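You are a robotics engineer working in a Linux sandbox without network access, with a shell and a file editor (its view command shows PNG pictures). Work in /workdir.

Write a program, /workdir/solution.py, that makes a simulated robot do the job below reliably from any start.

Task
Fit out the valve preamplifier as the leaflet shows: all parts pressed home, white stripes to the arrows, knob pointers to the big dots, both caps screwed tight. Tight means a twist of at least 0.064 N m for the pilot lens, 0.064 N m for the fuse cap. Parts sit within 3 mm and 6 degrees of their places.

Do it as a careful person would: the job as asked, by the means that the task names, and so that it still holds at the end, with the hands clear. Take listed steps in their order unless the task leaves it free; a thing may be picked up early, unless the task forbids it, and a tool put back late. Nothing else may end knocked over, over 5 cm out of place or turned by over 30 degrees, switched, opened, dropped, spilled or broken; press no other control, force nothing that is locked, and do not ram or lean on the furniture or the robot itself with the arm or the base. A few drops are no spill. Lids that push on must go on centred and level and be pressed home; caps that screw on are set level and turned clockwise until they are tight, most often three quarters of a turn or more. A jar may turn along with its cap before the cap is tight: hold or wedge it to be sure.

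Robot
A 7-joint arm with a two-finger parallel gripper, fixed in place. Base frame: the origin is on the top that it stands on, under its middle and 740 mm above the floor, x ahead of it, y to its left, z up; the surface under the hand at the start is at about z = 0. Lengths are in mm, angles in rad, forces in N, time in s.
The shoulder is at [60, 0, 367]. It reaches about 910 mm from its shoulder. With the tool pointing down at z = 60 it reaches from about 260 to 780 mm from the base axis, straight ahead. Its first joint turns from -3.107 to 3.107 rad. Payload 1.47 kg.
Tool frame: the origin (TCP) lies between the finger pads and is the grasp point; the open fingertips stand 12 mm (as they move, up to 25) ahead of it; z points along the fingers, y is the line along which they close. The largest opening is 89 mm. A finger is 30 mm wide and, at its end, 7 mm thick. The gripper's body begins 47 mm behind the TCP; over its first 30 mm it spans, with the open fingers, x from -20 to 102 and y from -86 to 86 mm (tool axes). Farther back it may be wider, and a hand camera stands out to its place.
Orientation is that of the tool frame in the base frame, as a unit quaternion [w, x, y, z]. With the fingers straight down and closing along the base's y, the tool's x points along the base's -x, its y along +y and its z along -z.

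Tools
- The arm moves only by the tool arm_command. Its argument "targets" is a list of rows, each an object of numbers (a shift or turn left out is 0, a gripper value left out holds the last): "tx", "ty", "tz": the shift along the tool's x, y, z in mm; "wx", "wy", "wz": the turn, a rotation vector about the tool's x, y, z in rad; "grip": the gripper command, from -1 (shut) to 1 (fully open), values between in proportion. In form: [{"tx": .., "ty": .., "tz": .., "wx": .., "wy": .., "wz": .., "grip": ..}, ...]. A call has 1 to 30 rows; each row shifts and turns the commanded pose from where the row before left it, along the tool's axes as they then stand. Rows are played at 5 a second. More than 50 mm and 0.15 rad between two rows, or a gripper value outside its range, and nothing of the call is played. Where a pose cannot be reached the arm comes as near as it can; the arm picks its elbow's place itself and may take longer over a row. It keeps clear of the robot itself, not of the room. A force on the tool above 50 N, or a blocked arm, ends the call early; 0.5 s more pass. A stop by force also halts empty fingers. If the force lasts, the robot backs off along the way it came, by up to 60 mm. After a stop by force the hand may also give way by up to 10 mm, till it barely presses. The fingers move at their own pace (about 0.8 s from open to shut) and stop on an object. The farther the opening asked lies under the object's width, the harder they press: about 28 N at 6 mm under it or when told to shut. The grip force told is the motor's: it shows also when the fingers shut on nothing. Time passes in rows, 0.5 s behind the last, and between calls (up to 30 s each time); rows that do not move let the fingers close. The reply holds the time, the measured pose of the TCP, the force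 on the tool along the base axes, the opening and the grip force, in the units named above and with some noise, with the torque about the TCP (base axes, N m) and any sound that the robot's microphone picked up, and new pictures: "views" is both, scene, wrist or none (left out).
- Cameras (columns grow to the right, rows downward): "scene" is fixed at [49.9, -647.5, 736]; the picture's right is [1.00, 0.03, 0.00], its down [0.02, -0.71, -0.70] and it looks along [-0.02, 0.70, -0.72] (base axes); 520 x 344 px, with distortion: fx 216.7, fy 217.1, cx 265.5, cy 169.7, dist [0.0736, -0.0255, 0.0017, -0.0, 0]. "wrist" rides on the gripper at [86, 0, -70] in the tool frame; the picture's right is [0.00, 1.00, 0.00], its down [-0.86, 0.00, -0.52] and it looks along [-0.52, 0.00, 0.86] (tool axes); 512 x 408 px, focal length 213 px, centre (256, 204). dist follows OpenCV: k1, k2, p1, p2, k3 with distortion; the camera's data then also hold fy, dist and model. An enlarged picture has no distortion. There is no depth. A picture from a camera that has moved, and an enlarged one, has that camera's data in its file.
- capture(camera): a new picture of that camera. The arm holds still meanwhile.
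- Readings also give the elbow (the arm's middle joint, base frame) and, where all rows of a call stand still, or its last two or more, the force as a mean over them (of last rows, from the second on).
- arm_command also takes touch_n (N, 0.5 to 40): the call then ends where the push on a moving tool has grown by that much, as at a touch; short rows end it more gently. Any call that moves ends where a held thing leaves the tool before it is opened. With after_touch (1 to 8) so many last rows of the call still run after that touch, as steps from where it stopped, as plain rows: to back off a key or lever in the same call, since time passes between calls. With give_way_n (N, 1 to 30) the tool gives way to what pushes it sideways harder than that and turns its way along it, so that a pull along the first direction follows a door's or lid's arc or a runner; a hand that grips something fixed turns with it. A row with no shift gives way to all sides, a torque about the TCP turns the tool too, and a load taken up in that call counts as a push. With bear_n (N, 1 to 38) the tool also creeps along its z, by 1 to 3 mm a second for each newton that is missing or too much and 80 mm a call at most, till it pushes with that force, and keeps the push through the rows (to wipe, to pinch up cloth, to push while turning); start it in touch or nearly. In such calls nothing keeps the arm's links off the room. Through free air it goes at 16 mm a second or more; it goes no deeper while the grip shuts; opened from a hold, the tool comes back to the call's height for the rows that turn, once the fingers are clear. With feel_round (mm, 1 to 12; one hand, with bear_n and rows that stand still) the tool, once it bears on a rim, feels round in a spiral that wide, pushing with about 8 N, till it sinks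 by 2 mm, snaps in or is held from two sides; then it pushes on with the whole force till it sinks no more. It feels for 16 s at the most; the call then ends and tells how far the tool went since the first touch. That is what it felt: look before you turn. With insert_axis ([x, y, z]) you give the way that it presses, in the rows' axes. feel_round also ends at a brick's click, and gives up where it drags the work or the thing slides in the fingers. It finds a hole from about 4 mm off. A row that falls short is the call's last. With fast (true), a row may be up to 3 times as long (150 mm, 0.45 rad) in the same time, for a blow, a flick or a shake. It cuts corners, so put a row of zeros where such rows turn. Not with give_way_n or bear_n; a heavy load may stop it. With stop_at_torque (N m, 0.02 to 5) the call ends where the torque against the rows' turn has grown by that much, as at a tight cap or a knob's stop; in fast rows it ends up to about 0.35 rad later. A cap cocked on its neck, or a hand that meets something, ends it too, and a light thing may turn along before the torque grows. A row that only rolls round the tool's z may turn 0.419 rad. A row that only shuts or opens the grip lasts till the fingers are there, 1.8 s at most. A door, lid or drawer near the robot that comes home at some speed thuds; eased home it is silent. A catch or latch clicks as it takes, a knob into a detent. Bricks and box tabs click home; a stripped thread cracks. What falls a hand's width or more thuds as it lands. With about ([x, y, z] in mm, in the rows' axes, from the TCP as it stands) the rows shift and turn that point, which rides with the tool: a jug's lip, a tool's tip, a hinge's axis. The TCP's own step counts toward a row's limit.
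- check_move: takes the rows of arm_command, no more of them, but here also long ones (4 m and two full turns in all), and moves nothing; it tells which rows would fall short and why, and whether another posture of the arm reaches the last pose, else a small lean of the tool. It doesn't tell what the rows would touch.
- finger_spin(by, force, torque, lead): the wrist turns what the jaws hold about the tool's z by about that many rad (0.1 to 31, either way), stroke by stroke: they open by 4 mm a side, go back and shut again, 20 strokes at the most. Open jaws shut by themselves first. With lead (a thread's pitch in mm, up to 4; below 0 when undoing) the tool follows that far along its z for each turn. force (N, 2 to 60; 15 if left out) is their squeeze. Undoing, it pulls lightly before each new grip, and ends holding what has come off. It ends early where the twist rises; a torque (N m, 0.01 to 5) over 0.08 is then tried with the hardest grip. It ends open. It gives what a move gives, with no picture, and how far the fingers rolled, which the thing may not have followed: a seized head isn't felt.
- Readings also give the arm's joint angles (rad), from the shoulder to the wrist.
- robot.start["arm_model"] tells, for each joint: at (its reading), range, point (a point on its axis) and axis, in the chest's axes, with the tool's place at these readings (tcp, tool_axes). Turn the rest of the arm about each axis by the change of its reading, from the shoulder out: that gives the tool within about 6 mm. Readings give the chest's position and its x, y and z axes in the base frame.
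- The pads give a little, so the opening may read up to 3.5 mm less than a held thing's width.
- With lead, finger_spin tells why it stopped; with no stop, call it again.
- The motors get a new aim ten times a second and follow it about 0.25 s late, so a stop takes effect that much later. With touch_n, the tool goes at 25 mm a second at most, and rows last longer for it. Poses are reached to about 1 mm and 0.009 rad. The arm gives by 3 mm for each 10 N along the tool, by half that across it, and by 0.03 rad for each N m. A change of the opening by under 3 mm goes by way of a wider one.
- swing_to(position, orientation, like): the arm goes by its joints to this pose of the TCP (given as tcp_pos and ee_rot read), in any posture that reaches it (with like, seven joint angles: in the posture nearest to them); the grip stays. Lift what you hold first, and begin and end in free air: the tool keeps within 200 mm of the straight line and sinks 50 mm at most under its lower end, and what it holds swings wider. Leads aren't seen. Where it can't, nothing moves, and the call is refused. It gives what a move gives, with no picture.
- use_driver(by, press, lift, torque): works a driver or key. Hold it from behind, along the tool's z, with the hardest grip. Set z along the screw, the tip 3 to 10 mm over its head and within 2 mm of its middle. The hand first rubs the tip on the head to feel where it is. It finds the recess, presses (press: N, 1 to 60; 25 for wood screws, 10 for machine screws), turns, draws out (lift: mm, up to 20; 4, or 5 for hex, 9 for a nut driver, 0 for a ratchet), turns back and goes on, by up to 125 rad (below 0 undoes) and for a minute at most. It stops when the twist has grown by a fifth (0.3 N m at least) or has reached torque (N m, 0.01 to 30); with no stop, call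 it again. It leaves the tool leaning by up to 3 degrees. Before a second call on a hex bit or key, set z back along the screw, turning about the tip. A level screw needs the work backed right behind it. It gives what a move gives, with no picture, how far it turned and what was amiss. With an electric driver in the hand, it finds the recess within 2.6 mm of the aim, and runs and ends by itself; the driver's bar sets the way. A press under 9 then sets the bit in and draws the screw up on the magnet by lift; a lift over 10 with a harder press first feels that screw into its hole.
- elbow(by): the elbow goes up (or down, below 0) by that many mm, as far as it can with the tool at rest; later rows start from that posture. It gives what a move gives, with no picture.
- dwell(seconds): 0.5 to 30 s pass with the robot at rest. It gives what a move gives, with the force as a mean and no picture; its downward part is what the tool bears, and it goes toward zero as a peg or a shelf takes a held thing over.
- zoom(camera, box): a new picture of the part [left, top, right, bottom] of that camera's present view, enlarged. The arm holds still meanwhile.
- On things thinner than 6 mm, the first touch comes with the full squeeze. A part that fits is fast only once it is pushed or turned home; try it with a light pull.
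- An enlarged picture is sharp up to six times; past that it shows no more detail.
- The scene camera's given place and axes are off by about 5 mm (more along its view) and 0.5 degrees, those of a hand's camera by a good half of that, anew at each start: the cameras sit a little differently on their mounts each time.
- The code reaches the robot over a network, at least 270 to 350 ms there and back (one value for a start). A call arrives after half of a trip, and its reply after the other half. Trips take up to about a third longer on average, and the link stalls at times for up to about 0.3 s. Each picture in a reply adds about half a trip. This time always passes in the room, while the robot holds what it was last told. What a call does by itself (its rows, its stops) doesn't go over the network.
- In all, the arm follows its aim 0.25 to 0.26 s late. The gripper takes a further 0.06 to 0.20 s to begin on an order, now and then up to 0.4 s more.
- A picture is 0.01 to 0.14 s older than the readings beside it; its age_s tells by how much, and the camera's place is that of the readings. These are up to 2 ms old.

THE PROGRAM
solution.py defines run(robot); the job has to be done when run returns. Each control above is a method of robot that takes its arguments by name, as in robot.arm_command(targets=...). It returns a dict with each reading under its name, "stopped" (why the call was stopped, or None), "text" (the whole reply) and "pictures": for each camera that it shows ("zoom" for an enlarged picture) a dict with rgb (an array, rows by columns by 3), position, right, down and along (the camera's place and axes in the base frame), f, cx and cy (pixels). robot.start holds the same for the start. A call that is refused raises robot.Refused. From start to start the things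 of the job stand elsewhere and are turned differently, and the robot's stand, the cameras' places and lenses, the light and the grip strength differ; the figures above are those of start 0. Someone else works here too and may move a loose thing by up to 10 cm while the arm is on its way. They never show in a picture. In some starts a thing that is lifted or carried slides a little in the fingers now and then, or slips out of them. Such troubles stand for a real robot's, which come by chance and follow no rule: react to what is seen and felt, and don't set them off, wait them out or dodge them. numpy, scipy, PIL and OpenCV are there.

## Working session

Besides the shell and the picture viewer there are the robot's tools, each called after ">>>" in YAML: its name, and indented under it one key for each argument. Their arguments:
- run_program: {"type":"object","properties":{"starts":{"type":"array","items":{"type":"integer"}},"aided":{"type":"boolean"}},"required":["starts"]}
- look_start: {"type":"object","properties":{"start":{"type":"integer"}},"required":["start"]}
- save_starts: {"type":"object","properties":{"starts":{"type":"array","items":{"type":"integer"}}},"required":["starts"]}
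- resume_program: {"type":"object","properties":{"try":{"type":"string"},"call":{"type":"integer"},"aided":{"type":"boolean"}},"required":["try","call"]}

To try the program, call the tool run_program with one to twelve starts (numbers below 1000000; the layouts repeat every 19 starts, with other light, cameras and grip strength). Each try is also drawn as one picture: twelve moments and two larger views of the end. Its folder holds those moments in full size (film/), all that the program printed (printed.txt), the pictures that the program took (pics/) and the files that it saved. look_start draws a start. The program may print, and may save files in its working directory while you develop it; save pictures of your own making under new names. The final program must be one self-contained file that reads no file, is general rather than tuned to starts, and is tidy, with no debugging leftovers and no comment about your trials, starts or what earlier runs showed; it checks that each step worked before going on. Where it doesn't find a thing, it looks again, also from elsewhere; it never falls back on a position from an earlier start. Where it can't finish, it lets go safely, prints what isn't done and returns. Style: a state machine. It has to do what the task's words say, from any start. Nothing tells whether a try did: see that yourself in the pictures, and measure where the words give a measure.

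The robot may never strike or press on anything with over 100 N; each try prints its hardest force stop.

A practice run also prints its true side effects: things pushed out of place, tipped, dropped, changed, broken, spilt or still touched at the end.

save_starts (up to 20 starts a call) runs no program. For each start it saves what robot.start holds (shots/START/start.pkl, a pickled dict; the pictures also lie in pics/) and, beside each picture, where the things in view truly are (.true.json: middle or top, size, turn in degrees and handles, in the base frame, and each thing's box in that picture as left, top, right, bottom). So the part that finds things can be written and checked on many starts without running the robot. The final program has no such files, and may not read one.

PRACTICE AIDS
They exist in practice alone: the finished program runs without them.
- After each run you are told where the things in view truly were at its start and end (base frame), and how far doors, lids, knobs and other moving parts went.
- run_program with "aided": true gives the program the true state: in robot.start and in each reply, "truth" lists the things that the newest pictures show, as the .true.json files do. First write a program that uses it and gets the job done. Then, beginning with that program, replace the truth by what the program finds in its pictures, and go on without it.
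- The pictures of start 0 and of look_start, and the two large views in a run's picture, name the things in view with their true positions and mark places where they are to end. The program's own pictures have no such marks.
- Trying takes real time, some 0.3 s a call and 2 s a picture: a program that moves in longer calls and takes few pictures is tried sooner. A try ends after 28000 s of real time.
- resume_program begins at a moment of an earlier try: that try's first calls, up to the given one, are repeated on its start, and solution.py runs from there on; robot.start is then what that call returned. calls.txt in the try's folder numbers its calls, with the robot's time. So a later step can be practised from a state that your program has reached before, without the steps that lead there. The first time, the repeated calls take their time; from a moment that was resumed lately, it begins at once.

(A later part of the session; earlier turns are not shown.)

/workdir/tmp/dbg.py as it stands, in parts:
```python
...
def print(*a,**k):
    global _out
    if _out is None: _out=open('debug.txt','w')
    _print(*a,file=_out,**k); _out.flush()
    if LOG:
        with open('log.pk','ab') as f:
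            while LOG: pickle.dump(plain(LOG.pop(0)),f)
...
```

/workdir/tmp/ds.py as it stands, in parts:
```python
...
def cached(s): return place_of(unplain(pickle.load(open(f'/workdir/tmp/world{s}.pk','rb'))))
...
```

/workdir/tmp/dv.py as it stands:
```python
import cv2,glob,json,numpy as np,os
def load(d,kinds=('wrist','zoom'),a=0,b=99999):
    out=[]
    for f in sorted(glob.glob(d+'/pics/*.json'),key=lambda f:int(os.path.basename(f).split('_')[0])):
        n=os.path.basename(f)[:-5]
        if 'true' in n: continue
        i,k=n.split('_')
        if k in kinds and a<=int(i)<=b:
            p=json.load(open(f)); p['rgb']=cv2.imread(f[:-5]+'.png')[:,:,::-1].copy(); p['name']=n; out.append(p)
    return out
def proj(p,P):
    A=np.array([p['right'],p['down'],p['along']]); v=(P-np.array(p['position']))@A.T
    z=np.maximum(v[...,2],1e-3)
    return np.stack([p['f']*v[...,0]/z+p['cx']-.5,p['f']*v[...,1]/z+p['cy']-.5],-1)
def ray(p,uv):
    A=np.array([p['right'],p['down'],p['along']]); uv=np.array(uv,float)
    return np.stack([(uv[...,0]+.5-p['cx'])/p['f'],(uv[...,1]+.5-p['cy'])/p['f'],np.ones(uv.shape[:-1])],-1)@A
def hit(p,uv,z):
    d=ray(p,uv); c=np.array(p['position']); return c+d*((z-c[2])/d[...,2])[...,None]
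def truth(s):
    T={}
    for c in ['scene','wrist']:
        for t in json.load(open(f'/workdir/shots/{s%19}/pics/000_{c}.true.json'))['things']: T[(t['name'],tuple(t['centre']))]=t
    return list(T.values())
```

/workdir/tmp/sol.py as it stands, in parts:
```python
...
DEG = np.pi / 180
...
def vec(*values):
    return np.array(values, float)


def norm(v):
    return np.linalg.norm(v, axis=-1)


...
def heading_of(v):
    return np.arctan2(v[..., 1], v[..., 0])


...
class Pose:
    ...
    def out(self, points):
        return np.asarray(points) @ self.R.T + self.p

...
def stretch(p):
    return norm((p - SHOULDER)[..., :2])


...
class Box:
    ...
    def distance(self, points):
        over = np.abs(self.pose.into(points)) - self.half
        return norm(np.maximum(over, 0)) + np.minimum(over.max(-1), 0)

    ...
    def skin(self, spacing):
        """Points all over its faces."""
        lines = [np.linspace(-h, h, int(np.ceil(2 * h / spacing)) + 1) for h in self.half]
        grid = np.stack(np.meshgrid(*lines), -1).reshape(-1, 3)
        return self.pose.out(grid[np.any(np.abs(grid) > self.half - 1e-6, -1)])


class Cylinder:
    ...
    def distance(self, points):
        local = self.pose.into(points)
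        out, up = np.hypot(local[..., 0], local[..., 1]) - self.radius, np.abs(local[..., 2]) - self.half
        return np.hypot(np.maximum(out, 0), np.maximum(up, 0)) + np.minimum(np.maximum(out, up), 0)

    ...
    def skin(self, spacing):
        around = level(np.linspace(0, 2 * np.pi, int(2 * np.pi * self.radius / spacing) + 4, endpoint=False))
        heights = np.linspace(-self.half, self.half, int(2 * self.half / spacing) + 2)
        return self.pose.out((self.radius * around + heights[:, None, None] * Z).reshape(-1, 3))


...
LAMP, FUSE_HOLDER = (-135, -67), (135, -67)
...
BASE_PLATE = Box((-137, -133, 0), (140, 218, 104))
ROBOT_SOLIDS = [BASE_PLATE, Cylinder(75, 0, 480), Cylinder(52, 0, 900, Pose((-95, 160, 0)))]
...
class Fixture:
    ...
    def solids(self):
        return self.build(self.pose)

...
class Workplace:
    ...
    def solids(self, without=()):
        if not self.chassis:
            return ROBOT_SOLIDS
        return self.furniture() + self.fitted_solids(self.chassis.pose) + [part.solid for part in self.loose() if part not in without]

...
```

```bash
cd /workdir; cat src/65_eye.py; cat tmp/dbg.py tmp/mk.sh tmp/build.sh tmp/x2.py tmp/x1.py; cat tmp/t80.py tmp/t81.py
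```

```text
# ------------------------------------------------------------ finding things out

SWEEPS = ([(420, 90, 10, np.linspace(-115, 95, 11)), (330, 270, 0, np.linspace(115, -95, 8))],
          [(420, 270, 10, np.linspace(-95, 115, 11)), (330, 90, 0, np.linspace(95, -115, 8))])
WHOLE_VIEW = (0, 0, 512, 408)
LEAST_MERIT, CLEAR_MARK, CLEAR_MARK_LYING = 0.07, 0.3, 0.5
SLIDES = np.array(list(product(range(-6, 15), range(-4, 5), np.arange(-15, 16, 3) * DEG)))


def of_the_bench(pictures):
    return [picture for picture in pictures if strangeness(picture.tints()[::8, ::8]).mean() < 0.95]


def credit(part):
    """A guess's merit against that which close pictures usually give such a part: little for glass, much for solid things."""
    return part.merit / {"power valve": 0.32, "rectifier": 0.4, "pre valve": 0.38, "fuse": 0.26, "bulb": 0.33}.get(part.kind, 0.48)


def is_real(part, share):
    """Whether enough of its edges were met; the few of a small part are often met by chance."""
    return share > (0.44 if part.shape.radius < 4 else 0.36) and credit(part) * share > (0.2 if part.shape.has_pins else 0.25)


def with_mark(part, pictures, screens, most=np.pi):
    """The part, turned by so much at most to where these pictures show its mark, and how clearly they do."""
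    angle, clearness = find_mark(part, pictures, screens) if part.shape.mark else (0.0, 1.0)
    return (part.turned(angle), clearness) if clearness > 0.2 and abs(angle) <= most else (part, 0.0)


class Eye:
    """Answers questions about the workplace from pictures."""

    def __init__(self, pilot):
        self.pilot, self.place, self.arm = pilot, pilot.place, pilot.arm
        self.close_pictures = []

    def views(self, point, count, radius, distance, slants, screens=(), earlier=(), side=0 * Z):
        """Pictures of a place from several sides."""
        pictures = list(earlier)
        for _ in range(count):
            picture = self.pilot.view(point, radius, distance, slants, apart_from(pictures, point, side), screens)
            pictures += [picture] * (picture is not None)
        return pictures

    def survey(self):
        """Finds the chassis, the furniture and the parts, and how the camera sits; tells whether the chassis is there."""
        place, pictures = self.place, []
        for rounds in SWEEPS:
            pictures += self.pilot.sweep(rounds)
            chassis = Fixture(CHASSIS_MARKS, chassis_solids, Pose())
            chassis = chassis.spotted(pictures, Chart(SHOULDER + X * 100, 800, 5.0), np.arange(0, 360, 4) * DEG)
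            if calibrate(chassis, pictures):
                break
        else:
            return False
        place.chassis, place.chassis_home = chassis, chassis.pose
        measure_bench_tint(pictures, chassis.pose)
        pictures = of_the_bench(pictures)
        place.take_stock(pictures)
        place.guesses = place.search(pictures, list(SHAPES), chassis.pose.p, 650)
        middle, close = chassis.pose.out(Z * 60), []
        for distance in (330, 200, 260, 200, 330, 220):
            close = self.views(middle, 1, 120 + distance / 4, distance, (0.35, 0.7), earlier=close)
        calibrate(chassis, close + pictures)
        print("survey", place.chassis.pose.p.round(1), "%.1f" % (heading_of(place.chassis.pose.R[:, 0]) / DEG), len(place.loose()), self.pilot.lens.error.round(3))  # DEBUG
        LOG.append(("world", world_of(place), self.pilot.lens))  # DEBUG
        return True

    def identify(self, guess, pictures, screens):
        """The part that close pictures show at the place of a guess; None if they show none."""
        kinds, clues = list(filter(self.place.missing, SHAPES)), [Clues(picture.reduced(guess.middle, 1.3), []) for picture in pictures]
        starts = [replace(guess, pose=guess.pose.shifted(guess.axis * slide)) for slide in ([0] if guess.stands else [-10, 0, 10])]
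        found = self.place.search(pictures, kinds, guess.middle, 22, guess.fallen, 1) + [polish(start, clues, (3, 3, 1.5, 0.75)) for start in starts]
        fits = [refine(part, pictures, screens) for part in sorted(found, key=credit)[:-6:-1] if credit(part) > 0.3]
        print(" identify", guess.kind, guess.middle.round(), "%.2f:" % guess.merit, [(part.kind, "%.2f" % part.merit, "%.2f" % share) for part, share in fits])  # DEBUG
        return max((fit for fit in fits if is_real(*fit)), key=lambda fit: credit(fit[0]) * fit[1], default=[None])[0]

    def study(self, guess):
        """What really is at the place of a guess, seen from close by, with its mark if that shows; None if nothing is."""
        screens, radius = self.place.screens(guess), 45 + 0.4 * guess.shape.height
        slants = (0.6, 0.85) if guess.shape.has_pins and guess.stands else (0.45, 0.7)
        pictures = self.views(guess.middle, 2, radius, 230, slants, screens)
        part = self.identify(guess, pictures, screens) if pictures else None
        if part is None:
            LOG.append(("nothing", guess, pictures, TRUTH[0]))  # DEBUG
            return None
        for more in (0, 1, 1, 1):
            pictures = self.views(part.middle, more, radius, 230, slants, screens, pictures)
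            part, clearness = with_mark(refine(part, pictures, screens)[0], pictures, screens)
            if clearness > (CLEAR_MARK if part.stands else CLEAR_MARK_LYING):
                break
        self.close_pictures = pictures
        print(" study", part.kind, part.middle.round(1), part.axis.round(2), "mark %.2f views %d" % (clearness, len(pictures)), off_truth(part))  # DEBUG
        return replace(part, marked=bool(clearness > (0 if part.stands else CLEAR_MARK_LYING)), sure=True, fallen=guess.fallen, moves=guess.moves)

    def seek(self, kind, point, radius):
        """Looks round a place for a part that has been moved or has fallen."""
        point, block = vec(point[0], point[1], 20), self.place.block_for(kind)
        if block and block.solids[0].distance(point) < 30:
            self.find_again(block)
        pictures = self.views(point, 3, radius + 40, 330, (0.25, 0.5), self.place.furniture())
        self.add_guesses(pictures, kind, point, radius)

    def seek_everywhere(self, kind, rounds):
        self.pilot.travel(sweep_pose(*rounds[0][:3], rounds[0][3][0]), FULL_OPENING)
        self.add_guesses(of_the_bench(self.pilot.sweep(rounds)), kind, self.place.chassis.pose.p, 700)

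    def add_guesses(self, pictures, kind, point, radius):
        known = [part for part in self.place.loose() if part.sure]
        found = self.place.search(pictures, [kind], point, radius, fallen=True) if pictures else []
        print(" seek", kind, point.round(), radius, [(part.middle.round().tolist(), round(float(part.merit), 2)) for part in sorted(found, key=lambda part: -part.merit)[:4]])  # DEBUG
        self.place.guesses += [replace(part, fallen=True) for part in found if part.merit > LEAST_MERIT and not any(map(part.clashes, known))]

    def still_there(self, part):
        """The part as a last picture from above it shows it; None if it is not as it was."""
        picture, screens = self.pilot.picture_of(part.middle, 25 + 0.5 * part.shape.height), self.place.screens(part)
        alone, share = refine(part, [picture], screens)
        turned, clearness = with_mark(alone, [picture], screens)
        LOG.append(("hover", part, self.close_pictures + [picture], TRUTH[0]))  # DEBUG
        print(" still there: share %.2f moved" % share, (alone.middle - part.middle).round(1), "mark %.1f %.2f" % (turned.pose.gap(alone.pose)[1] / DEG, clearness))  # DEBUG
        if share < 0.3 or norm(alone.middle - part.middle) > 3.5 or (part.marked and clearness > 0.45 and turned.pose.gap(alone.pose)[1] > 15 * DEG):
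            return None
        pictures = self.close_pictures + [picture]
        return with_mark(refine(part, pictures, screens, (1, 0.5))[0], pictures, screens, 10 * DEG)[0]

    def stayed(self, fixture, load):
        """Whether a picture from where the hand is shows a fixture at its known place."""
        picture, below = self.pilot.picture(WHOLE_VIEW), fixture.pose.into(self.arm.pose.p)
        pose, share = settle(fixture.marks, fixture.pose, [picture], (3, 1.5, 0.8), [load] + self.place.solids())
        print(" fixture %.2f" % share, (pose.out(below) - self.arm.pose.p).round(1), end="")  # DEBUG
        return share > 0.6 and norm(pose.out(below) - self.arm.pose.p) < 1.3

    def find_again(self, fixture):
        """Measures a fixture's place anew; tells whether it was found."""
        middle = fixture.pose.out(Z * fixture.marks[0, 2])
        pictures = self.views(middle, 3, fixture.solids[0].bound + 70, 330, (0.2, 0.45))
        for widely in (False, True):
            seen = fixture.spotted(pictures, Chart(middle, 350, 4.0), np.arange(-60, 61, 3) * DEG) if widely else copy(fixture)
            screens = self.place.fitted_solids(seen.pose) if fixture is self.place.chassis else [part.solid for part in self.place.loose()]
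            if seen.refit(pictures, (9, 6, 4, 3, 1.5, 0.8), screens):
                print(" found again", widely, (seen.pose.p - fixture.pose.p).round(1), "%.1f" % (seen.pose.gap(fixture.pose)[1] / DEG))  # DEBUG
                fixture.pose = seen.pose
                return True
        print(" not found again")  # DEBUG
        return False

    def hand_picture(self, part):
        tool = self.arm.pose
        picture = self.pilot.picture_of(tool.out(part.middle), 20 + 0.55 * part.shape.height)
        picture.told = tool.inverse() @ picture.told
        LOG.append(("hand", part, picture, tool, TRUTH[0]))  # DEBUG
        return picture

    def in_hand(self, part):
        """How a part really sits between the fingers, from how it is thought to; both in the tool's frame."""
        picture, down = self.hand_picture(part), unit(-self.arm.pose.R[2] * vec(1, 0, 1))
        pivot, turns = part.pose.p + part.axis * dot(part.axis, 10 * Z - part.pose.p), turn(np.outer(SLIDES[:, 2], Y))
        feet = pivot + turns @ (part.pose.p - pivot) + SLIDES[:, :2] @ [down, np.cross(down, Y)]
        scores = agreements(part.shape, feet, turns @ part.axis, [Clues(picture.reduced(part.middle, 2.0), [])], 72)[0][:, 0]
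        scores = scores * np.exp(-0.15 * norm(SLIDES / vec(14, 4, 0.1)))
        best, slack = scores.argmax(), vec(0.7, 0.1, 0.7, 0.002, 0.015, 0.002)
        pose, share = fit(part.shape.edges, part.pose, [picture], slack, (2, 1, 0.6))
        print(" in hand: %.2f/%.2f" % (scores[best], scores[norm(SLIDES / vec(1, 1, 0.05)) < 1.5].max()), SLIDES[best].round(2), "share %.2f" % share, end="")  # DEBUG
        gain = scores[best] / (scores[norm(SLIDES / vec(1, 1, 0.05)) < 1.5].max() + 0.001)
        if gain > 1.2:
            slid, its_share = fit(part.shape.edges, Pose(feet[best], turns[best] @ part.pose.R), [picture], 2 * slack, (2, 1, 0.6))
            print(" SLID? %.2f" % its_share, end="")  # DEBUG
            pose = slid if its_share > share * max(1.55 / gain, 1.0) else pose
        seen = replace(part, pose=pose)
        turned, clearness = with_mark(seen, [picture], [], 25 * DEG) if part.shape.has_pins else (seen, 0.0)
        print(" moved", (pose.p - part.pose.p).round(1), "%.1f" % (pose.gap(part.pose)[1] / DEG), "mark %.1f %.2f" % (turned.pose.gap(pose)[1] / DEG, clearness), off_truth(replace(part, pose=self.arm.pose @ (turned if clearness > CLEAR_MARK else seen).pose)))  # DEBUG
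        return turned if clearness > CLEAR_MARK else seen

    def inspect(self, seat):
        """The part in a seat, seen from more sides if the first picture leaves doubt; None if it does not show."""
        part = self.place.fitted_part(seat)
        radius, screens = 25 + 0.5 * part.shape.height, self.place.screens(part)
        slants, side = ((0.6, 0.85), part.pose.R[:, 0]) if part.shape.has_pins else ((0.35, 0.6), 0 * Z)
        pictures = [self.pilot.picture_of(part.middle, radius)]
        for more, reaches in ((0, (2, 1)), (1, (2, 1)), (1, (8, 5, 3, 1.5, 0.8))):
            pictures = self.views(part.middle, more, radius, 230, slants, screens, pictures, side)
            pose, share = fit(part.shape.edges, part.pose, pictures, vec(0.7, 0.7, 6, 0.002, 0.002, 0), reaches, screens)
            seen, clearness = with_mark(replace(part, pose=pose), pictures, screens)
            shift, twist = part.pose.gap(seen.pose)
            print(" seated: share %.2f" % share, (pose.p - part.pose.p).round(1), "mark %.1f %.2f" % (twist / DEG, clearness), off_truth(part))  # DEBUG
            if share > 0.45 and clearness > CLEAR_MARK and shift < (4.5 if seat.screwed else 2) and twist < 3 * DEG:
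                break
        LOG.append(("seated", part, pictures, TRUTH[0]))  # DEBUG
        return replace(seen, marked=bool(clearness > CLEAR_MARK)) if share > 0.35 else None


import pickle,time,traceback
LIMIT=[5400,4000]; LOG=[]; TRUTH=[None]
np.set_printoptions(suppress=True,legacy='1.25')
def plain(o):
    if isinstance(o,dict): return {k:plain(v) for k,v in o.items()}
    if isinstance(o,(list,tuple)): return [plain(v) for v in o]
    if isinstance(o,(Pose,Part,Picture,Lens)): return dict(plain(o.__dict__),cls=type(o).__name__)
    return o
def world_of(w):
    return dict(chassis=w.chassis.pose,rack=w.rack and w.rack.pose,stand=w.stand and w.stand.pose,leaflet=w.leaflet,guesses=list(w.guesses),bare=w.bare,bench=w.bench,fitted=[SEATS.index(s) for s in w.fitted])
def off_truth(part):
    T=[t for t in TRUTH[0] or [] if 'centre' in t and abs(max(t['size'])-max(part.shape.height,2*part.shape.radius))<2.6]
    if not T: return ''
    t=min(T,key=lambda t:norm(t['centre']-part.middle)); yaw=heading_of(part.pose.R[:,0])/DEG+(-90 if 'knob' in part.kind else 90)
    return 'TRUE%s tilt %d/%d'%((t['centre']-part.middle).round(1),t.get('tilt',-1),round(angle_between(part.axis,Z)/DEG))+(' yaw %.1f'%((t['yaw']-yaw+180)%360-180) if part.shape.mark and part.stands else '')
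_out=None; _print=print
def print(*a,**k):
    global _out
    if _out is None: _out=open('debug.txt','w')
    _print(*a,file=_out,**k); _out.flush()
    if LOG:
        with open('log.pk','ab') as f:
            while LOG: pickle.dump(plain(LOG.pop(0)),f)
class Watched:
    def __init__(s,robot): s.robot=robot; s.start=robot.start; s.Refused=robot.Refused; s.t0=time.time(); s.n=0; s.t=0; s.text=open('texts.txt','w')
    def __getattr__(s,name):
        def f(**k):
            s.n+=1
            if time.time()-s.t0>LIMIT[0] or s.t>LIMIT[1]: raise RuntimeError('watchdog')
            r=getattr(s.robot,name)(**k)
            s.t=r.get('t') or s.t
            if r.get('truth') is not None: TRUTH[0]=r['truth']
            t=r['text']; extra=[l for l in t.split('\n') if not l.startswith(('t:','tcp_pos','ee_rot','ft_force','moment','width','grip_force','joint angles','elbow','chest','mean force'))]
            s.text.write('%d %s %s %s %s %s %s | %s\n'%(s.n,name,r.get('t'),r.get('tcp_pos'),r.get('ft_force'),r.get('width'),r.get('joint angles'),' '.join(extra)[:400])); s.text.flush()
            return r
        return f
def run(robot):
    job=Job(Watched(robot))
    try: job.run()
    except Exception:
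        print(traceback.format_exc()); _print(traceback.format_exc()[-300:])
    _print('fitted',len(job.place.fitted),'t',job.arm.reply['t'],'cpu %.0f'%time.process_time(),'MB',__import__('resource').getrusage(0).ru_maxrss//1024)
cd /workdir; sh tmp/build.sh; cat tmp/sol.py $1 > solution.py
cd /workdir; cat src/*.py > tmp/sol.py

import os
START=int(os.getcwd().split('start')[-1])
LIMIT[:]=[3600,2600]
SMALL=[['gain knob','bulb','fuse','pilot lens','fuse cap'],['bass knob','fuse','bulb','fuse cap','pilot lens']][START%2]
Workplace.open_seats=lambda self:[s for s in SEATS if s not in self.fitted and s.name in SMALL]
hemmed_in_later=lambda place:[]
DROPPED=set(); _carry=Job.on_carry; RNG=np.random.default_rng(START)
def on_carry(self):
    if self.held.kind not in DROPPED:
        DROPPED.add(self.held.kind); arm=self.arm
        goal=self.pilot.hover(self.put_pose.shifted(Z*40),self.pilot.points(),self.pilot.relief())
        route=self.pilot.route(arm.pose,goal,self.pilot.points(),self.pilot.relief())
        if route:
            k=int(RNG.integers(1,max(len(route)-1,2))); arm.follow(route[:k])
            w=unit(vec(*RNG.normal(size=2),0))
            arm.follow([arm.pose.nudged(np.r_[Z*40,0.5*w])])
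            rows=arm.rows([arm.pose.shifted(50*unit(vec(*RNG.normal(size=2),0)))],13.0); rows[0]['grip']=0.5
            arm.call('arm_command',targets=rows)
            print('DROP',self.held.kind,arm.pose.p.round())
            raise Trouble('dropped')
    return _carry(self)
Job.on_carry=on_carry

import os
START=int(os.getcwd().split('start')[-1])
ONLY={74:['pilot lens'],93:['pilot lens'],66:['fuse cap'],85:['fuse cap'],69:['fuse cap'],88:['fuse cap'],68:['fuse cap'],87:['fuse cap'],82:['pilot lens'],73:['pilot lens','fuse cap']}[START]
Workplace.open_seats=lambda self:[s for s in SEATS if s not in self.fitted and s.name in ONLY]
hemmed_in_later=lambda place:[]
def own(self):
    arm=self.arm; arm.ease_off(); rolled=0; width=self.plan.width
    a,b=map(float,re.search(r"z of: \[(\S+), (\S+)\]",arm.reply['text']).groups())
    hi=min(a-.25,1.1); lo=max(b+.25,hi-2.2); hi=min(a-.25,lo+2.2); home=Pose(self.put_pose.p,arm.pose.R); print(' range',a,b,lo,hi,arm.joints)
    def at(angle,z): return Pose([*home.p[:2],z],home.R@turn(Z*angle))
    z=arm.pose.p[2]
    for k in range(16):
        if k or lo<-.3:
            arm.grip(width+9); now=heading_of((home.R.T@arm.pose.R)[:,0])
            now=now if k==0 else last
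            arm.call('arm_command',targets=arm.rows([at(x,z) for x in np.linspace(now,lo,4)[1:]]))
            print('  back',(arm.pose.p-home.p).round(1),arm.force,arm.joints,arm.hindrance)
            arm.grip(0); start=lo
        else: start=0
        n=int((hi-start)/(.3 if rolled+hi-start<10.5 else .1))+1; d=(hi-start)/n
        R0=arm.pose.R
        ok=arm.call('arm_command',targets=[dict(wz=d,tz=d*1.5/6.283)]*n,stop_at_torque=0.1)
        got=heading_of((R0.T@arm.pose.R)[:,0]); rolled+=got; last=start+got; z-=got*1.5/6.283
        print('  stroke %.2f %.2f'%(got,rolled),(arm.pose.p-home.p).round(1),arm.force,arm.reply['moment'],arm.width,arm.joints,arm.reply['text'].split('chest axes')[-1][-200:].replace('\n',' '))
        if not ok: break
    arm.call('dwell',seconds=1); print('  dwell',arm.reply['moment'],arm.force)
    self.leave_in_seat()
    return State.CHECK
if START in (74,66,69,68,82,73): Job.on_tighten=own
from ds import *
import sys
def case(d,k):
    e=[e for e in stream(d) if e[0]=='noplan'][k]; w=place_of(e[1]); w.fitted=[SEATS[i] for i in e[1]['fitted']]
    part=min(w.guesses,key=lambda g:norm(g.middle-e[2].middle)+(not g.sure)); return w,part
if __name__=='__main__':
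  for d,k in (('runs/028_start205',0),('runs/028_start205',1),('runs/028_start190',1),('runs/028_start190',2)):
    w,part=case(d,k); pl=Planner(w,part); t=time.time()
    print(d,part.middle,part.axis,'take',pl.take_cost,[(g.width,len(g.cost)) for g,_,_ in pl.takes])
    for name,T in (('seat',seat_targets(w,SEATS[0])),('stand',pl.standing_targets()),('lie',pl.lying_targets())):
        P=pl.plans(T); print('  ',name,len(T),['%.1f'%p.cost for p in P],'%.0fs'%(time.time()-t))
        for p in P[:2]: print('       take',p.take.p.round(),p.take.R[:,2].round(2),'roll %.1f'%wrist_parts(p.take.p,p.take.R)[0],'put',p.put.p.round(),p.put.R[:,2].round(2),'roll %.1f'%wrist_parts(p.put.p,p.put.R)[0])
from t80 import *
import cProfile,pstats
class A: pass
def pilot_of(w):
    a=A(); a.width=88.8; p=Pilot.__new__(Pilot); p.arm=a; p.place=w; p.load=np.zeros((0,3)); return p
if __name__=='__main__':
  for d,k in (('runs/028_start205',1),('runs/028_start190',2)):
    w,part=case(d,k); pl=Planner(w,part); [grips_of(part.shape,x) for x in part.shape.waists]
    pr=cProfile.Profile(); pr.enable(); pl.take_cost; pr.disable()
    if k==1: pstats.Stats(pr).sort_stats('cumtime').print_stats(8); print([len(grips_of(part.shape,x).cost) for x in part.shape.waists])
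    P=pl.plans(pl.lying_targets()); pil=pilot_of(w); j=Job.__new__(Job); j.pilot=pil; j.part=part
    rest=sweep_pose(400,180,0,bearing(part.middle)/DEG)
    for p in P[:3]:
        a,b=j.hovers(p); relief,hand=pil.relief(),hand_points(round(p.opening))
        print(a.p.round(),joint_room(a.p,a.R).round(2),b.p.round(),joint_room(b.p,b.R).round(2),[pil.route(*e,hand,relief) is not None for e in ((rest,a),(a,b))])
        for height in min(a.p[2], b.p[2]) + vec(0, 40, 80, 130, 190, 260, 340):
            ends=[raised(e,height) for e in (a,b)]; poses=[ends[0]]+arc(*ends); pp,R=np.array([x.p for x in poses]),np.array([x.R for x in poses])
            print('   ',round(height),[round(e.p[2]) for e in ends],''.join(str(int(c//12)) for c in relief.clearance(hand,pp,R)),joint_room(pp,R).min(1).round(2))
```

```bash
cd /workdir; cat tmp/e10.py | head -60; ls runs | tr '\n' ' ' | cut -c1-3000; grep -n "BASE_PLATE\|ROBOT_SOLIDS" -A3 src/25_fixtures.py | head -40; grep -n "def leaflet_solids" -A10 src/25_fixtures.py; grep -h "robot's body" runs/028_start196/texts.txt | head -5 | cut -c1-700
```

```text
def run(robot):
    arm=Arm(robot)
    def say(tag):
        t=arm.reply['text']; extra=[l for l in t.split('\n') if not l.startswith(('t:','tcp_pos','ee_rot','ft_force','moment','width','grip_force','joint angles','elbow','chest','mean force'))]
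        print(tag,arm.pose.p.round(),'r%.0f'%stretch(arm.pose.p),'tilt %.1f'%(angle_between(arm.pose.R[:,2],-Z)/DEG),np.round(arm.reply['joint angles'],2).tolist(),np.round(arm.reply['elbow']),' '.join(extra)[:230])
    def at(r,side,z,roll): return Pose(SHOULDER*vec(1,1,0)+r*level(side)+z*Z,wrist_axes(side,roll,0*Z))
    def swing(rest,like):
        x,y,z,w=Rotation.from_matrix(rest.R).as_quat()
        try: arm.call('swing_to',position=rest.p.tolist(),orientation=[w,x,y,z],like=like); say('swing')
        except robot.Refused as e: print('refused',e)
    arm.grip(30)
    for flip,r,side,roll in ((0,158,.355,np.pi/2),(1,158,.355,1.2),(1,158,.355,-1.2),(0,199,-.79,np.pi/2),(0,208,.93,4.7)):
        print('---',flip,r,side,roll)
        roll%=2*np.pi
        rest=at(340,side,330,roll)
        arm.follow([arm.pose.shifted(Z*(330-arm.pose.p[2]))]); 
        if not flip: swing(rest,[side,-0.3,0,2.1,0,1.3,np.pi-roll])
        else:
            s=np.sign(np.pi-roll); swing(rest,[side,0,0,2.2,2.8*s,-1.0,-wrap(roll)])
        arm.follow([at(300,side,220,roll)]); say('300')
        for rr in (240,200,r):
            if rr>=r: arm.follow([at(rr,side,220,roll)],20.); say('in')
        for z in (170,128):
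            arm.follow([at(r,side,z,roll)],10.); say('down')
        print('check',robot.check_move(targets=arm.rows([at(r,side,93,roll)]))['text'][:300])
        if norm(arm.pose.p-at(r,side,128,roll).p)<4:
            arm.call('finger_spin',by=4.0,force=10); say('spin'); arm.grip(30)
        arm.follow([arm.pose.shifted(Z*90)],20.); arm.follow([at(320,side,260,wrist_parts(arm.pose.p,arm.pose.R)[0])],30.); say('out')
002_start2 003_start2 004_start2 005_start21 005_start3 006_start3 007_start0 007_start3 007_start6 008_start1 008_start10 008_start2 008_start4 008_start5 008_start7 008_start8 008_start9 009_start3 010_start3 011_start3 012_start3 013_start19 013_start20 013_start21 013_start22 013_start23 013_start24 013_start25 013_start26 013_start27 013_start28 014_start29 014_start30 014_start31 014_start32 014_start33 014_start34 014_start35 014_start36 014_start37 015_start38 015_start41 015_start43 015_start46 015_start53 015_start55 016_start38 017_start8 018_start1 018_start3 019_start1 019_start3 020_start1 021_start57 021_start58 021_start59 021_start60 021_start61 021_start62 021_start63 021_start64 021_start65 021_start67 022_start3 023_start31 024_start66 024_start68 024_start69 024_start70 024_start71 024_start72 024_start73 024_start74 024_start78 024_start82 025_start66 025_start68 025_start69 025_start73 025_start74 025_start82 025_start85 025_start87 025_start88 025_start93 026_start66 027_start101 027_start103 027_start104 027_start106 027_start107 027_start110 027_start113 027_start95 027_start96 027_start98 028_start190 028_start191 028_start196 028_start198 028_start199 028_start201 028_start202 028_start205 028_start207 028_start208 
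42:BASE_PLATE = Box((-137, -133, 0), (140, 218, 104))
43:ROBOT_SOLIDS = [BASE_PLATE, Cylinder(75, 0, 480), Cylinder(52, 0, 900, Pose((-95, 160, 0)))]
44-
45-
46-def chassis_solids(pose):
55:def leaflet_solids(pose):
56-    """The leaflet, its stand and the wall behind them."""
57-    cuts, sloping = (-3, 12, 30, 55, 85, 120, 160, 205, 255, 310), pose @ Pose(R=turn(X * LEAFLET_SLOPE))
58-    return ([Box((-219, low, -8), (219, high, 3), sloping) for low, high in zip(cuts, cuts[1:])]
59-            + [Box((-213, 60, 0), (213, 200, 100), pose), Box((-213, 115, 0), (213, 200, 200), pose),
60-               Box((-2000, 195, 0), (2000, 400, 1500), pose)])
61-
62-
63-class Chart:
64-    """A square of the bench seen from above, in cells."""
65-
708 check_move None None None None None | would fall short: row 27 (row 27: the arm would meet the robot's body; short by 32.0 mm and 0.0 rad; no clear posture reaches the last pose from here)
709 check_move None None None None None | would fall short: row 28 (row 28: the arm would meet the robot's body; short by 33.0 mm and 0.0 rad; no clear posture reaches the last pose from here)
948 check_move None None None None None | would fall short: row 28 (row 28: the arm would meet the robot's body; short by 20.0 mm and 0.0 rad; no clear posture reaches the last pose from here; it does with the tool turned by [-0.506, 0.122, 0.0] rad about the base axes)
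949 check_move None None None None None | would fall short: row 21 (row 21: the arm would meet the robot's body; short by 20.0 mm and 0.0 rad; no clear posture reaches the last pose from here; it does with the tool turned by [-0.506, 0.122, 0.0] rad about the base axes)
950 check_move None None None None None | would fall short: row 25 (row 25: the arm would meet the robot's body; short by 20.0 mm and 0.0 rad; no clear posture reaches the last pose from here; it does with the tool turned by [-0.506, 0.122, 0.0] rad about the base axes)
```

```bash
cd /workdir; grep -n "finger_spin" -B2 runs/028_start207/texts.txt | head -24 | cut -c1-520; echo; grep -h "finger_spin" runs/028_start{191,198,202,208}/texts.txt | head -14 | cut -c1-330; tail -3 runs/028_start207/calls.txt | cut -c1-200; grep -n finger_spin runs/028_start207/calls.txt | head -3 | cut -c1-200
```

```text
998-998 arm_command 1838.9 [21.4, 282.1, 94.8] [-1.8, -5.7, 5.1] 24.3 [0.81, 0.033, 0.862, 2.896, -0.154, 0.232, -0.719] | joints allow a turn about the tool's z of: [3.84, -3.142] stops so far: 2, the hardest at 50 N
999-999 arm_command 1840.0 [21.4, 281.7, 96.6] [-0.3, -0.1, -0.4] 24.3 [0.812, 0.016, 0.88, 2.902, -0.101, 0.229, -0.75] | joints allow a turn about the tool's z of: [3.84, -3.142] stops so far: 2, the hardest at 50 N
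1000:1000 finger_spin 1876.0 [37.8, 258.8, 82.1] [0.2, -3.8, 2.2] 24.3 [0.534, 0.084, 0.997, 2.943, -0.504, 0.194, -0.553] | heard: pop stops so far: 2, the hardest at 50 N fingers rolled: 3.526 strokes: 4 stopped: it has come off its thread and is still held
1001-1001 arm_command 1877.1 [37.8, 258.8, 82.0] [-0.7, -2.0, 1.0] 24.3 [0.534, 0.084, 0.995, 2.943, -0.504, 0.194, -0.552] | joints allow a turn about the tool's z of: [3.84, -2.967] stops so far: 2, the hardest at 50 N stopped in row 2: the force on the tool changed by as much as was asked; the commanded pose now lies on the row's line, as far along as the tool got
1002:1002 finger_spin 1879.3 [39.8, 256.5, 79.7] [-0.6, -4.8, 8.7] 24.3 [0.576, 0.098, 0.93, 2.939, -0.581, 0.194, -0.499] | stops so far: 3, the hardest at 50 N stopped: the force on the tool passed its limit at 50 N (the readings are from after the stop); the commanded pose is now the measured one fingers rolled: 0.0 strokes: 0
1003-1003 arm_command 1880.3 [39.8, 256.5, 79.7] [-0.1, -0.7, -1.0] 24.3 [0.576, 0.098, 0.929, 2.941, -0.583, 0.192, -0.497] | joints allow a turn about the tool's z of: [3.665, -2.967] stops so far: 3, the hardest at 50 N stopped in row 1: the force on the tool changed by as much as was asked; the commanded pose now lies on the row's line, as far along as the tool got
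1004:1004 finger_spin 1888.3 [41.7, 255.0, 79.8] [0.3, 1.6, 0.5] 24.3 [0.581, 0.087, 0.922, 2.95, -0.552, 0.182, -0.431] | stops so far: 4, the hardest at 50 N stopped: the force on the tool passed its limit at 50 N (the readings are from after the stop); the commanded pose is now the measured one fingers rolled: 0.017 strokes: 1
1005-1005 arm_command 1889.5 [41.7, 255.1, 79.8] [-0.4, -2.6, 4.3] 24.3 [0.583, 0.089, 0.922, 2.948, -0.552, 0.185, -0.431] | joints allow a turn about the tool's z of: [3.665, -3.142] stops so far: 4, the hardest at 50 N stopped in row 2: the force on the tool changed by as much as was asked; the commanded pose now lies on the row's line, as far along as the tool got
1006:1006 finger_spin 1891.1 [42.8, 253.8, 79.7] [0.2, 2.2, 0.1] 24.3 [0.574, 0.082, 0.925, 2.955, -0.546, 0.176, -0.442] | stops so far: 5, the hardest at 50 N stopped: the force on the tool passed its limit at 50 N (the readings are from after the stop); the commanded pose is now the measured one fingers rolled: 0.0 strokes: 0
1007-1007 arm_command 1892.1 [43.0, 253.9, 79.6] [1.6, -8.5, 18.4] 24.3 [0.567, 0.086, 0.932, 2.953, -0.536, 0.182, -0.452] | joints allow a turn about the tool's z of: [3.665, -3.142] stops so far: 5, the hardest at 50 N stopped in row 1: the force on the tool changed by as much as was asked; the commanded pose now lies on the row's line, as far along as the tool got
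1008:1008 finger_spin 1895.2 [45.4, 251.3, 79.5] [0.9, -2.4, 2.7] 24.3 [0.539, 0.075, 0.951, 2.969, -0.513, 0.162, -0.487] | stops so far: 6, the hardest at 52 N stopped: the force on the tool passed its limit at 52 N (the readings are from after the stop); the commanded pose is now the measured one fingers rolled: 0.0 strokes: 0
1009-1009 arm_command 1896.4 [45.4, 251.3, 79.5] [-0.2, -2.8, 8.5] 24.3 [0.541, 0.075, 0.948, 2.969, -0.517, 0.162, -0.483] | joints allow a turn about the tool's z of: [3.665, -3.142] stops so far: 6, the hardest at 52 N stopped in row 2: the force on the tool changed by as much as was asked; the commanded pose now lies on the row's line, as far along as the tool got
1010:1010 finger_spin 1897.9 [47.1, 250.0, 79.5] [3.8, 5.2, -16.9] 24.3 [0.517, 0.07, 0.969, 2.978, -0.494, 0.152, -0.508] | stops so far: 7, the hardest at 86 N stopped: the force on the tool passed its limit at 86 N (the readings are from after the stop); the commanded pose is now the measured one fingers rolled: 0.0 strokes: 0
1011:1011 finger_spin 1899.8 [47.1, 250.0, 79.3] [2.2, 0.7, -0.5] 24.3 [0.503, 0.073, 0.972, 2.983, -0.494, 0.138, -0.524] | stops so far: 8, the hardest at 86 N stopped: the force on the tool passed its limit at 50 N (the readings are from after the stop); the commanded pose is now the measured one fingers rolled: 0.0 strokes: 0
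--
1102-1102 arm_command 2034.9 [307.2, 345.5, 121.8] [-0.2, -1.1, -0.9] 22.8 [1.136, 0.258, -0.178, 2.409, 0.098, 0.489, -0.911] | joints allow a turn about the tool's z of: [4.712, -2.967] stops so far: 26, the hardest at 86 N
1103-1103 arm_command 2038.4 [307.3, 345.3, 105.2] [-0.9, 0.2, -0.5] 22.8 [1.122, 0.304, -0.159, 2.416, 0.12, 0.429, -0.929] | joints allow a turn about the tool's z of: [4.712, -2.967] stops so far: 26, the hardest at 86 N stopped in row 13: the force on the tool changed by as much as was asked; the commanded pose now lies on the row's line, as far along as the tool got
1104:1104 finger_spin 2056.6 [306.9, 345.3, 103.8] [0.8, -0.9, 0.1] 34.9 [1.203, 0.311, -0.232, 2.417, 0.164, 0.424, 0.304] | stops so far: 26, the hardest at 86 N fingers rolled: 4.398 strokes: 3
1105:1105 finger_spin 2075.4 [307.1, 345.2, 102.4] [-0.2, -0.5, 0.1] 34.9 [1.26, 0.321, -0.286, 2.41, 0.204, 0.431, 1.536] | stops so far: 26, the hardest at 86 N fingers rolled: 4.398 strokes: 3
1106:1106 finger_spin 2093.6 [306.8, 345.4, 101.6] [0.5, -0.2, 0.5] 34.9 [1.386, 0.342, -0.401, 2.405, 0.314, 0.442, 2.716] | stops so far: 26, the hardest at 86 N fingers rolled: 4.398 strokes: 3
1107:1107 finger_spin 2117.2 [307.1, 345.2, 100.9] [-0.2, -0.4, -0.2] 34.9 [1.407, 0.347, -0.421, 2.403, 0.335, 0.445, 2.152] | stops so far: 26, the hardest at 86 N fingers rolled: 2.827 strokes: 3 stopped: the twist at the wrist rose to the torque asked for

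756 finger_spin 1255.9 [208.5, 524.8, 94.7] [0.1, -1.2, -0.5] 37.5 [1.042, 0.628, 0.265, 1.915, -0.258, 0.637, 0.543] | fingers rolled: 4.398 strokes: 3
757 finger_spin 1274.9 [208.4, 525.5, 93.6] [-0.5, 0.3, -0.2] 37.5 [1.314, 0.614, -0.021, 1.913, 0.026, 0.627, 1.604] | fingers rolled: 4.398 strokes: 3
758 finger_spin 1300.6 [208.5, 525.1, 92.8] [0.5, 0.0, 0.6] 37.9 [1.285, 0.614, 0.009, 1.916, -0.003, 0.618, 1.299] | fingers rolled: 3.56 strokes: 4 stopped: the twist at the wrist rose to the torque asked for
790 finger_spin 1366.4 [209.4, 255.1, 103.2] [0.0, 0.7, 0.2] 34.6 [0.628, 0.005, 0.41, 2.869, -0.03, 0.265, 0.483] | fingers rolled: 4.398 strokes: 3
791 finger_spin 1385.1 [208.8, 255.2, 101.9] [0.9, -0.1, 0.1] 34.6 [0.616, 0.014, 0.421, 2.864, -0.049, 0.271, 1.759] | fingers rolled: 4.398 strokes: 3
792 finger_spin 1409.7 [208.2, 255.5, 100.7] [-0.5, 0.0, -1.2] 34.6 [0.593, 0.017, 0.443, 2.868, -0.042, 0.26, 1.529] | fingers rolled: 3.281 strokes: 3 stopped: the twist at the wrist rose to the torque asked for
795 finger_spin 1391.7 [510.4, -4.2, 93.8] [0.0, 0.6, -0.4] 38.0 [0.082, 0.389, -0.084, 2.318, 0.072, 0.435, 0.269] | fingers rolled: 4.398 strokes: 3
796 finger_spin 1410.1 [509.8, -4.1, 92.9] [-0.2, 0.7, 1.1] 38.0 [0.344, 0.415, -0.326, 2.307, 0.3, 0.459, 1.358] | fingers rolled: 4.398 strokes: 3
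797 finger_spin 1435.5 [509.9, -3.8, 91.9] [0.1, -0.5, 0.5] 38.4 [0.262, 0.408, -0.251, 2.309, 0.23, 0.452, 0.995] | fingers rolled: 3.63 strokes: 4 stopped: the twist at the wrist rose to the torque asked for
857 finger_spin 1551.8 [319.9, -195.7, 94.6] [-0.3, 1.1, 0.5] 34.5 [-0.086, 0.138, -0.508, 2.749, 0.215, 0.295, 0.764] | fingers rolled: 4.398 strokes: 3
858 finger_spin 1569.9 [319.0, -196.7, 93.9] [-0.3, 0.2, 0.2] 34.5 [0.169, 0.173, -0.73, 2.742, 0.375, 0.304, 1.899] | fingers rolled: 4.398 strokes: 3
860 finger_spin 1595.5 [319.3, -195.5, 93.0] [-0.6, -0.7, 1.1] 33.9 [0.075, 0.161, -0.641, 2.754, 0.354, 0.278, 1.569] | fingers rolled: 3.613 strokes: 3 stopped: the twist at the wrist rose to the torque asked for
787 finger_spin 1395.2 [208.7, 324.9, 94.1] [0.6, 0.4, -0.3] 37.9 [1.21, 0.185, -0.061, 2.658, 0.026, 0.293, 0.44] | fingers rolled: 4.398 strokes: 3
788 finger_spin 1414.5 [208.5, 325.2, 93.1] [0.7, 0.3, -0.4] 37.9 [1.388, 0.197, -0.218, 2.649, 0.119, 0.305, 1.637] | fingers rolled: 4.398 strokes: 3
1529 2880.4 s arm_command
1530 2880.8 s zoom
1531 2882.9 s arm_command
1000:1000 1876.0 s finger_spin
1002:1002 1879.3 s finger_spin
1004:1004 1888.3 s finger_spin
```

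```bash
cd /workdir; for d in runs/025_start{74,66,69,68,82,73}; do echo $d; grep -h "range\|stroke\|back\|dwell" $d/debug.txt | cut -c1-260 | head -12; done 2>/dev/null | head -70
```

```text
runs/025_start74
 range 4.014 -2.094 -1.1 1.1 [ 2.012  0.021 -0.3    2.899  0.002  0.227 -0.942]
  back [-0.  -0.1 -1.5] [-0.6 -0.2  0.2] [ 1.92   0.021 -0.206  2.899  0.014  0.225 -2.049] None
  stroke 2.21 2.21 [ 0.6  0.4 -1.9] [3.9 1.7 0.7] [0.04, -0.04, 0.0] 24.2 [ 1.901  0.026 -0.188  2.894  0.021  0.229  0.155] : [[1.0, 0.0, 0.0], [0.0, 1.0, 0.0], [0.0, 0.0, 1.0]]
  back [-0.6 -0.6 -3.4] [ 0.6 -0.5  0.8] [ 1.71   0.031 -0.002  2.896 -0.031  0.222 -2.028] None
  stroke 2.21 4.42 [ 0.3  1.  -3.6] [ 5.   2.8 -0.1] [0.02, -0.12, 0.02] 24.7 [ 1.719  0.035 -0.014  2.897 -0.024  0.211  0.169] : [[1.0, 0.0, 0.0], [0.0, 1.0, 0.0], [0.0, 0.0, 1.0]]
  back [-1.2 -1.5 -2.6] [ 0.1 -0.3  0.4] [ 1.552  0.026  0.154  2.896 -0.052  0.23  -2.004] None
  stroke 2.20 6.62 [ 0.5  1.8 -3.4] [ 4.2  5.6 -0.7] [0.14, -0.02, -0.01] 24.4 [ 1.562  0.035  0.138  2.89  -0.024  0.222  0.171] : [[1.0, 0.0, 0.0], [0.0, 1.0, 0.0], [0.0, 0.0, 1.0]]
  back [-2.  -3.8 -2.5] [ 0.2  0.3 -0.4] [ 1.419  0.021  0.288  2.906 -0.086  0.222 -1.969] None
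  stroke 2.20 8.82 [ 0.4  2.6 -2.7] [8.3 8.4 0. ] [0.19, 0.11, 0.01] 24.7 [ 1.435  0.035  0.257  2.89  -0.093  0.215  0.225] : [[1.0, 0.0, 0.0], [0.0, 1.0, 0.0], [0.0, 0.0, 1.0]]
  back [-3.  -6.2 -4.6] [ 0.1 -0.2 -0.7] [ 1.29   0.03   0.417  2.902 -0.072  0.23  -1.983] None
  stroke 2.21 11.03 [ 2.1 -0.3 -2.9] [12.1  9.7 -1.7] [0.26, -0.09, 0.07] 25.0 [ 1.325  0.03   0.36   2.897 -0.096  0.22   0.227] : [[1.0, 0.0, 0.0], [0.0, 1.0, -0.0001], [0.0, 0.0001, 1.0]]
  back [-4.2 -6.1 -5.3] [ 0.  -0.1  0.4] [ 1.15   0.037  0.553  2.902 -0.075  0.227 -1.979] None
runs/025_start66
runs/025_start69
runs/025_start68
runs/025_start82
 range 3.142 -3.142 -1.1 1.1 [ 1.346 -0.066  0.264  3.007  0.096  0.197 -0.087]
  back [-0.4  0.4 -1.1] [ 0.  -0.6 -0.3] [ 1.438 -0.063  0.162  3.005  0.063  0.199 -1.159] None
  stroke 2.21 2.21 [ 0.9  0.8 -1.2] [3.8 2.7 0.4] [0.13, 0.08, 0.0] 24.4 [ 1.159 -0.065  0.464  3.004  0.122  0.195  1.014] : [[1.0, 0.0, 0.0], [0.0, 1.0, 0.0], [0.0, 0.0, 1.0]] stops so far: 1, the hardest at 50 N
  back [-1.2 -0.3 -1.6] [0.  0.3 0.2] [ 1.361 -0.061  0.248  3.004  0.075  0.202 -1.176] None
  stroke 2.20 4.41 [ 1.4  1.1 -1.6] [ 7.1  3.9 -0.3] [0.13, -0.16, 0.04] 24.8 [ 1.11  -0.065  0.517  3.004  0.143  0.192  0.976] : [[1.0, 0.0, 0.0], [0.0, 1.0, 0.0], [0.0, 0.0, 1.0]] stops so far: 1, the hardest at 50 N
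  back [-2.6 -2.1 -2.5] [ 1.6 -0.4 -0.7] [ 1.318 -0.061  0.307  3.005  0.134  0.199 -1.211] None
  stroke 2.21 6.62 [ 1.8  1.7 -2. ] [13.8  3.3  2.1] [0.14, -0.25, 0.01] 24.4 [ 1.052 -0.063  0.578  3.002  0.166  0.19   0.974] : [[1.0, 0.0, 0.0], [0.0, 1.0, 0.0], [0.0, 0.0, 1.0]] stops so far: 1, the hardest at 50 N
  back [-4.6 -3.  -3.8] [1.2 2.5 0.5] [ 1.255 -0.056  0.382  3.005  0.14   0.197 -1.213] None
  stroke 2.20 8.82 [ 1.  -0.2 -2.7] [17.6  6.4  0.4] [0.04, -0.37, 0.01] 23.8 [ 1.025 -0.065  0.616  3.005  0.204  0.187  0.935] : [[1.0, 0.0, 0.0], [0.0, 1.0, 0.0], [0.0, 0.0, 1.0]] stops so far: 1, the hardest at 50 N
  back [-5.9 -3.2 -5.4] [0.  0.2 0.3] [ 1.206 -0.047  0.44   3.004  0.164  0.192 -1.223] None
  stroke 2.21 11.03 [-0.2 -2.  -3.5] [16.5  0.3  3.5] [-0.01, -0.21, 0.01] 24.3 [ 0.979 -0.063  0.67   3.004  0.223  0.194  0.929] : [[1.0, 0.0, 0.0], [0.0, 1.0, 0.0], [0.0, 0.0, 1.0]] stops so far: 1, the hardest at 50 N
  back [-5.5 -1.1 -4.6] [0.5 0.6 0.2] [ 1.152 -0.049  0.494  3.004  0.152  0.187 -1.208] None
runs/025_start73
 range 4.189 -2.094 -1.1 1.1 [ 0.065 -0.07   0.061  2.95   0.007  0.267 -1.075]
  back [-0.1  0.6  1.7] [-0.2  0.2 -0.4] [ 0.164 -0.07  -0.044  2.948 -0.03   0.269 -2.14 ] None
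  stroke 2.20 2.20 [ 1.3 -0.   1.3] [ 3.5 -5.4 -0.5] [-0.02, -0.05, 0.02] 22.6 [-0.016 -0.065  0.147  2.951  0.026  0.255  0.017] : [[1.0, 0.0, 0.0], [0.0, 1.0, 0.0], [0.0, 0.0, 1.0]]
  back [-1.7  0.7  1.1] [ 1.  -0.4 -0.2] [ 0.171 -0.066 -0.049  2.95  -0.037  0.272 -2.142] None
  stroke 2.20 4.40 [ 2.1 -0.1  1.2] [ 6.  -3.   0.3] [0.01, -0.08, -0.01] 22.4 [-0.01  -0.061  0.14   2.944  0.017  0.262  0.014] : [[1.0, 0.0, 0.0], [0.0, 1.0, 0.0], [0.0, 0.0, 1.0]]
  back [-2.7  0.8  1.3] [-0.2 -0.2  0.1] [ 0.187 -0.072 -0.066  2.951 -0.04   0.278 -2.14 ] None
  stroke 2.21 6.61 [ 2.4 -0.2  1.2] [ 9.4 -4.3  0.1] [-0.04, -0.25, 0.02] 22.3 [ 0.009 -0.063  0.12   2.948  0.019  0.255  0.017] : [[1.0, 0.0, -0.0001], [0.0, 1.0, 0.0], [0.0001, 0.0, 1.0]]
  back [-6.1  0.9 -0.8] [-0.1  0.1 -0.3] [ 0.201 -0.066 -0.077  2.955 -0.031  0.276 -2.14 ] None
  stroke 2.20 8.81 [2.7 0.7 0.4] [14.3 -4.5 -2.1] [-0.08, -0.38, 0.02] 22.6 [ 0.019 -0.056  0.11   2.944 -0.005  0.253  0.044] : [[1.0, 0.0, -0.0001], [0.0, 1.0, 0.0], [0.0001, 0.0, 1.0]]
  back [-7.8  0.9 -1.4] [2.2 0.1 0.8] [ 0.216 -0.068 -0.094  2.96  -0.009  0.274 -2.166] None
  stroke 2.21 11.02 [-0.  -0.6 -0.7] [15.  -3.4 -0.1] [-0.08, -0.29, 0.05] 22.3 [ 0.031 -0.058  0.094  2.95   0.033  0.253  0.   ] : [[1.0, 0.0, -0.0001], [0.0, 1.0, 0.0], [0.0001, 0.0, 1.0]]
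  back [-7.7  1.4 -1.3] [-0.4 -0.1 -0.3] [ 0.218 -0.068 -0.094  2.962 -0.038  0.269 -2.133] None
```

```bash
cd /workdir; cat > tmp/t90.py <<'EOF'
from ds import *
for s in range(19,38):
    w=cached(s); w=w[0] if isinstance(w,tuple) else w
    S=[x for x in w.solids() if x not in ROBOT_SOLIDS]
    ch=w.chassis.pose
    def top(p,r): 
        return max([x.skin(8)[:,2].max() for x in S if x.bound<400 and norm((x.skin(8)-p)[:,:2]).min()<r]+[0])
    L,F=ch.out((*LAMP,60)),ch.out((*FUSE_HOLDER,60))
    print(s%19,'chassis',ch.p[:2].round(),'%.0f'%(heading_of(ch.R[:,0])/DEG),'lamp',L[:2].round(),'d %.0f r %.0f'%(BASE_PLATE.distance(L),stretch(L)),'fuse',F[:2].round(),'d %.0f r %.0f'%(BASE_PLATE.distance(F),stretch(F)),'free',round(top(vec(21,282,0),110)),round(top(vec(210,120,0),120)))
EOF
OMP_NUM_THREADS=1 python3 tmp/t90.py
```

```text
0 chassis [437. 162.] 137 lamp [581. 119.] d 441 r 535 fuse [384. 303.] d 258 r 444 free 0 111
1 chassis [275. 390.] -90 lamp [208. 525.] d 314 r 545 fuse [208. 255.] d 77 r 295 free 70 86
2 chassis [255. 355.] -92 lamp [193. 492.] d 279 r 510 fuse [183. 222.] d 44 r 254 free 24 111
3 chassis [ 488. -177.] 180 lamp [ 623. -110.] d 483 r 574 fuse [ 353. -110.] d 213 r 313 free 0 32
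4 chassis [275. 390.] -90 lamp [208. 525.] d 314 r 545 fuse [208. 255.] d 77 r 295 free 70 86
5 chassis [ 390. -275.] 180 lamp [ 525. -208.] d 392 r 509 fuse [ 255. -208.] d 137 r 285 free 0 0
6 chassis [208. 288.] -3 lamp [ 70. 228.] d 10 r 228 fuse [339. 214.] d 199 r 352 free 69 86
7 chassis [286. 336.] -90 lamp [219. 471.] d 265 r 497 fuse [219. 201.] d 79 r 256 free 93 75
8 chassis [ 462. -146.] -135 lamp [510.  -3.] d 370 r 450 fuse [ 319. -194.] d 189 r 324 free 0 37
9 chassis [ 335. -208.] 180 lamp [ 470. -141.] d 330 r 434 fuse [ 200. -141.] d 61 r 199 free 0 0
10 chassis [386. 128.] -43 lamp [242. 171.] d 102 r 249 fuse [439. -13.] d 299 r 379 free 0 70
11 chassis [258. 298.] -93 lamp [198. 436.] d 226 r 458 fuse [184. 167.] d 44 r 208 free 77 111
12 chassis [275. 190.] -90 lamp [208. 325.] d 127 r 357 fuse [208.  55.] d 68 r 158 free 77 111
13 chassis [275. 340.] -90 lamp [208. 475.] d 266 r 498 fuse [208. 205.] d 68 r 253 free 77 111
14 chassis [275. 390.] -90 lamp [208. 525.] d 314 r 545 fuse [208. 255.] d 77 r 295 free 0 86
15 chassis [ 390. -275.] 180 lamp [ 525. -208.] d 392 r 509 fuse [ 255. -208.] d 137 r 285 free 0 0
16 chassis [470.  81.] -135 lamp [518. 224.] d 378 r 510 fuse [327.  33.] d 187 r 269 free 0 55
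17 chassis [138. 377.] 13 lamp [ 22. 281.] d 63 r 284 fuse [285. 342.] d 191 r 409 free 70 86
18 chassis [415. 163.] -44 lamp [271. 209.] d 131 r 297 fuse [466.  21.] d 326 r 406 free 0 70
```

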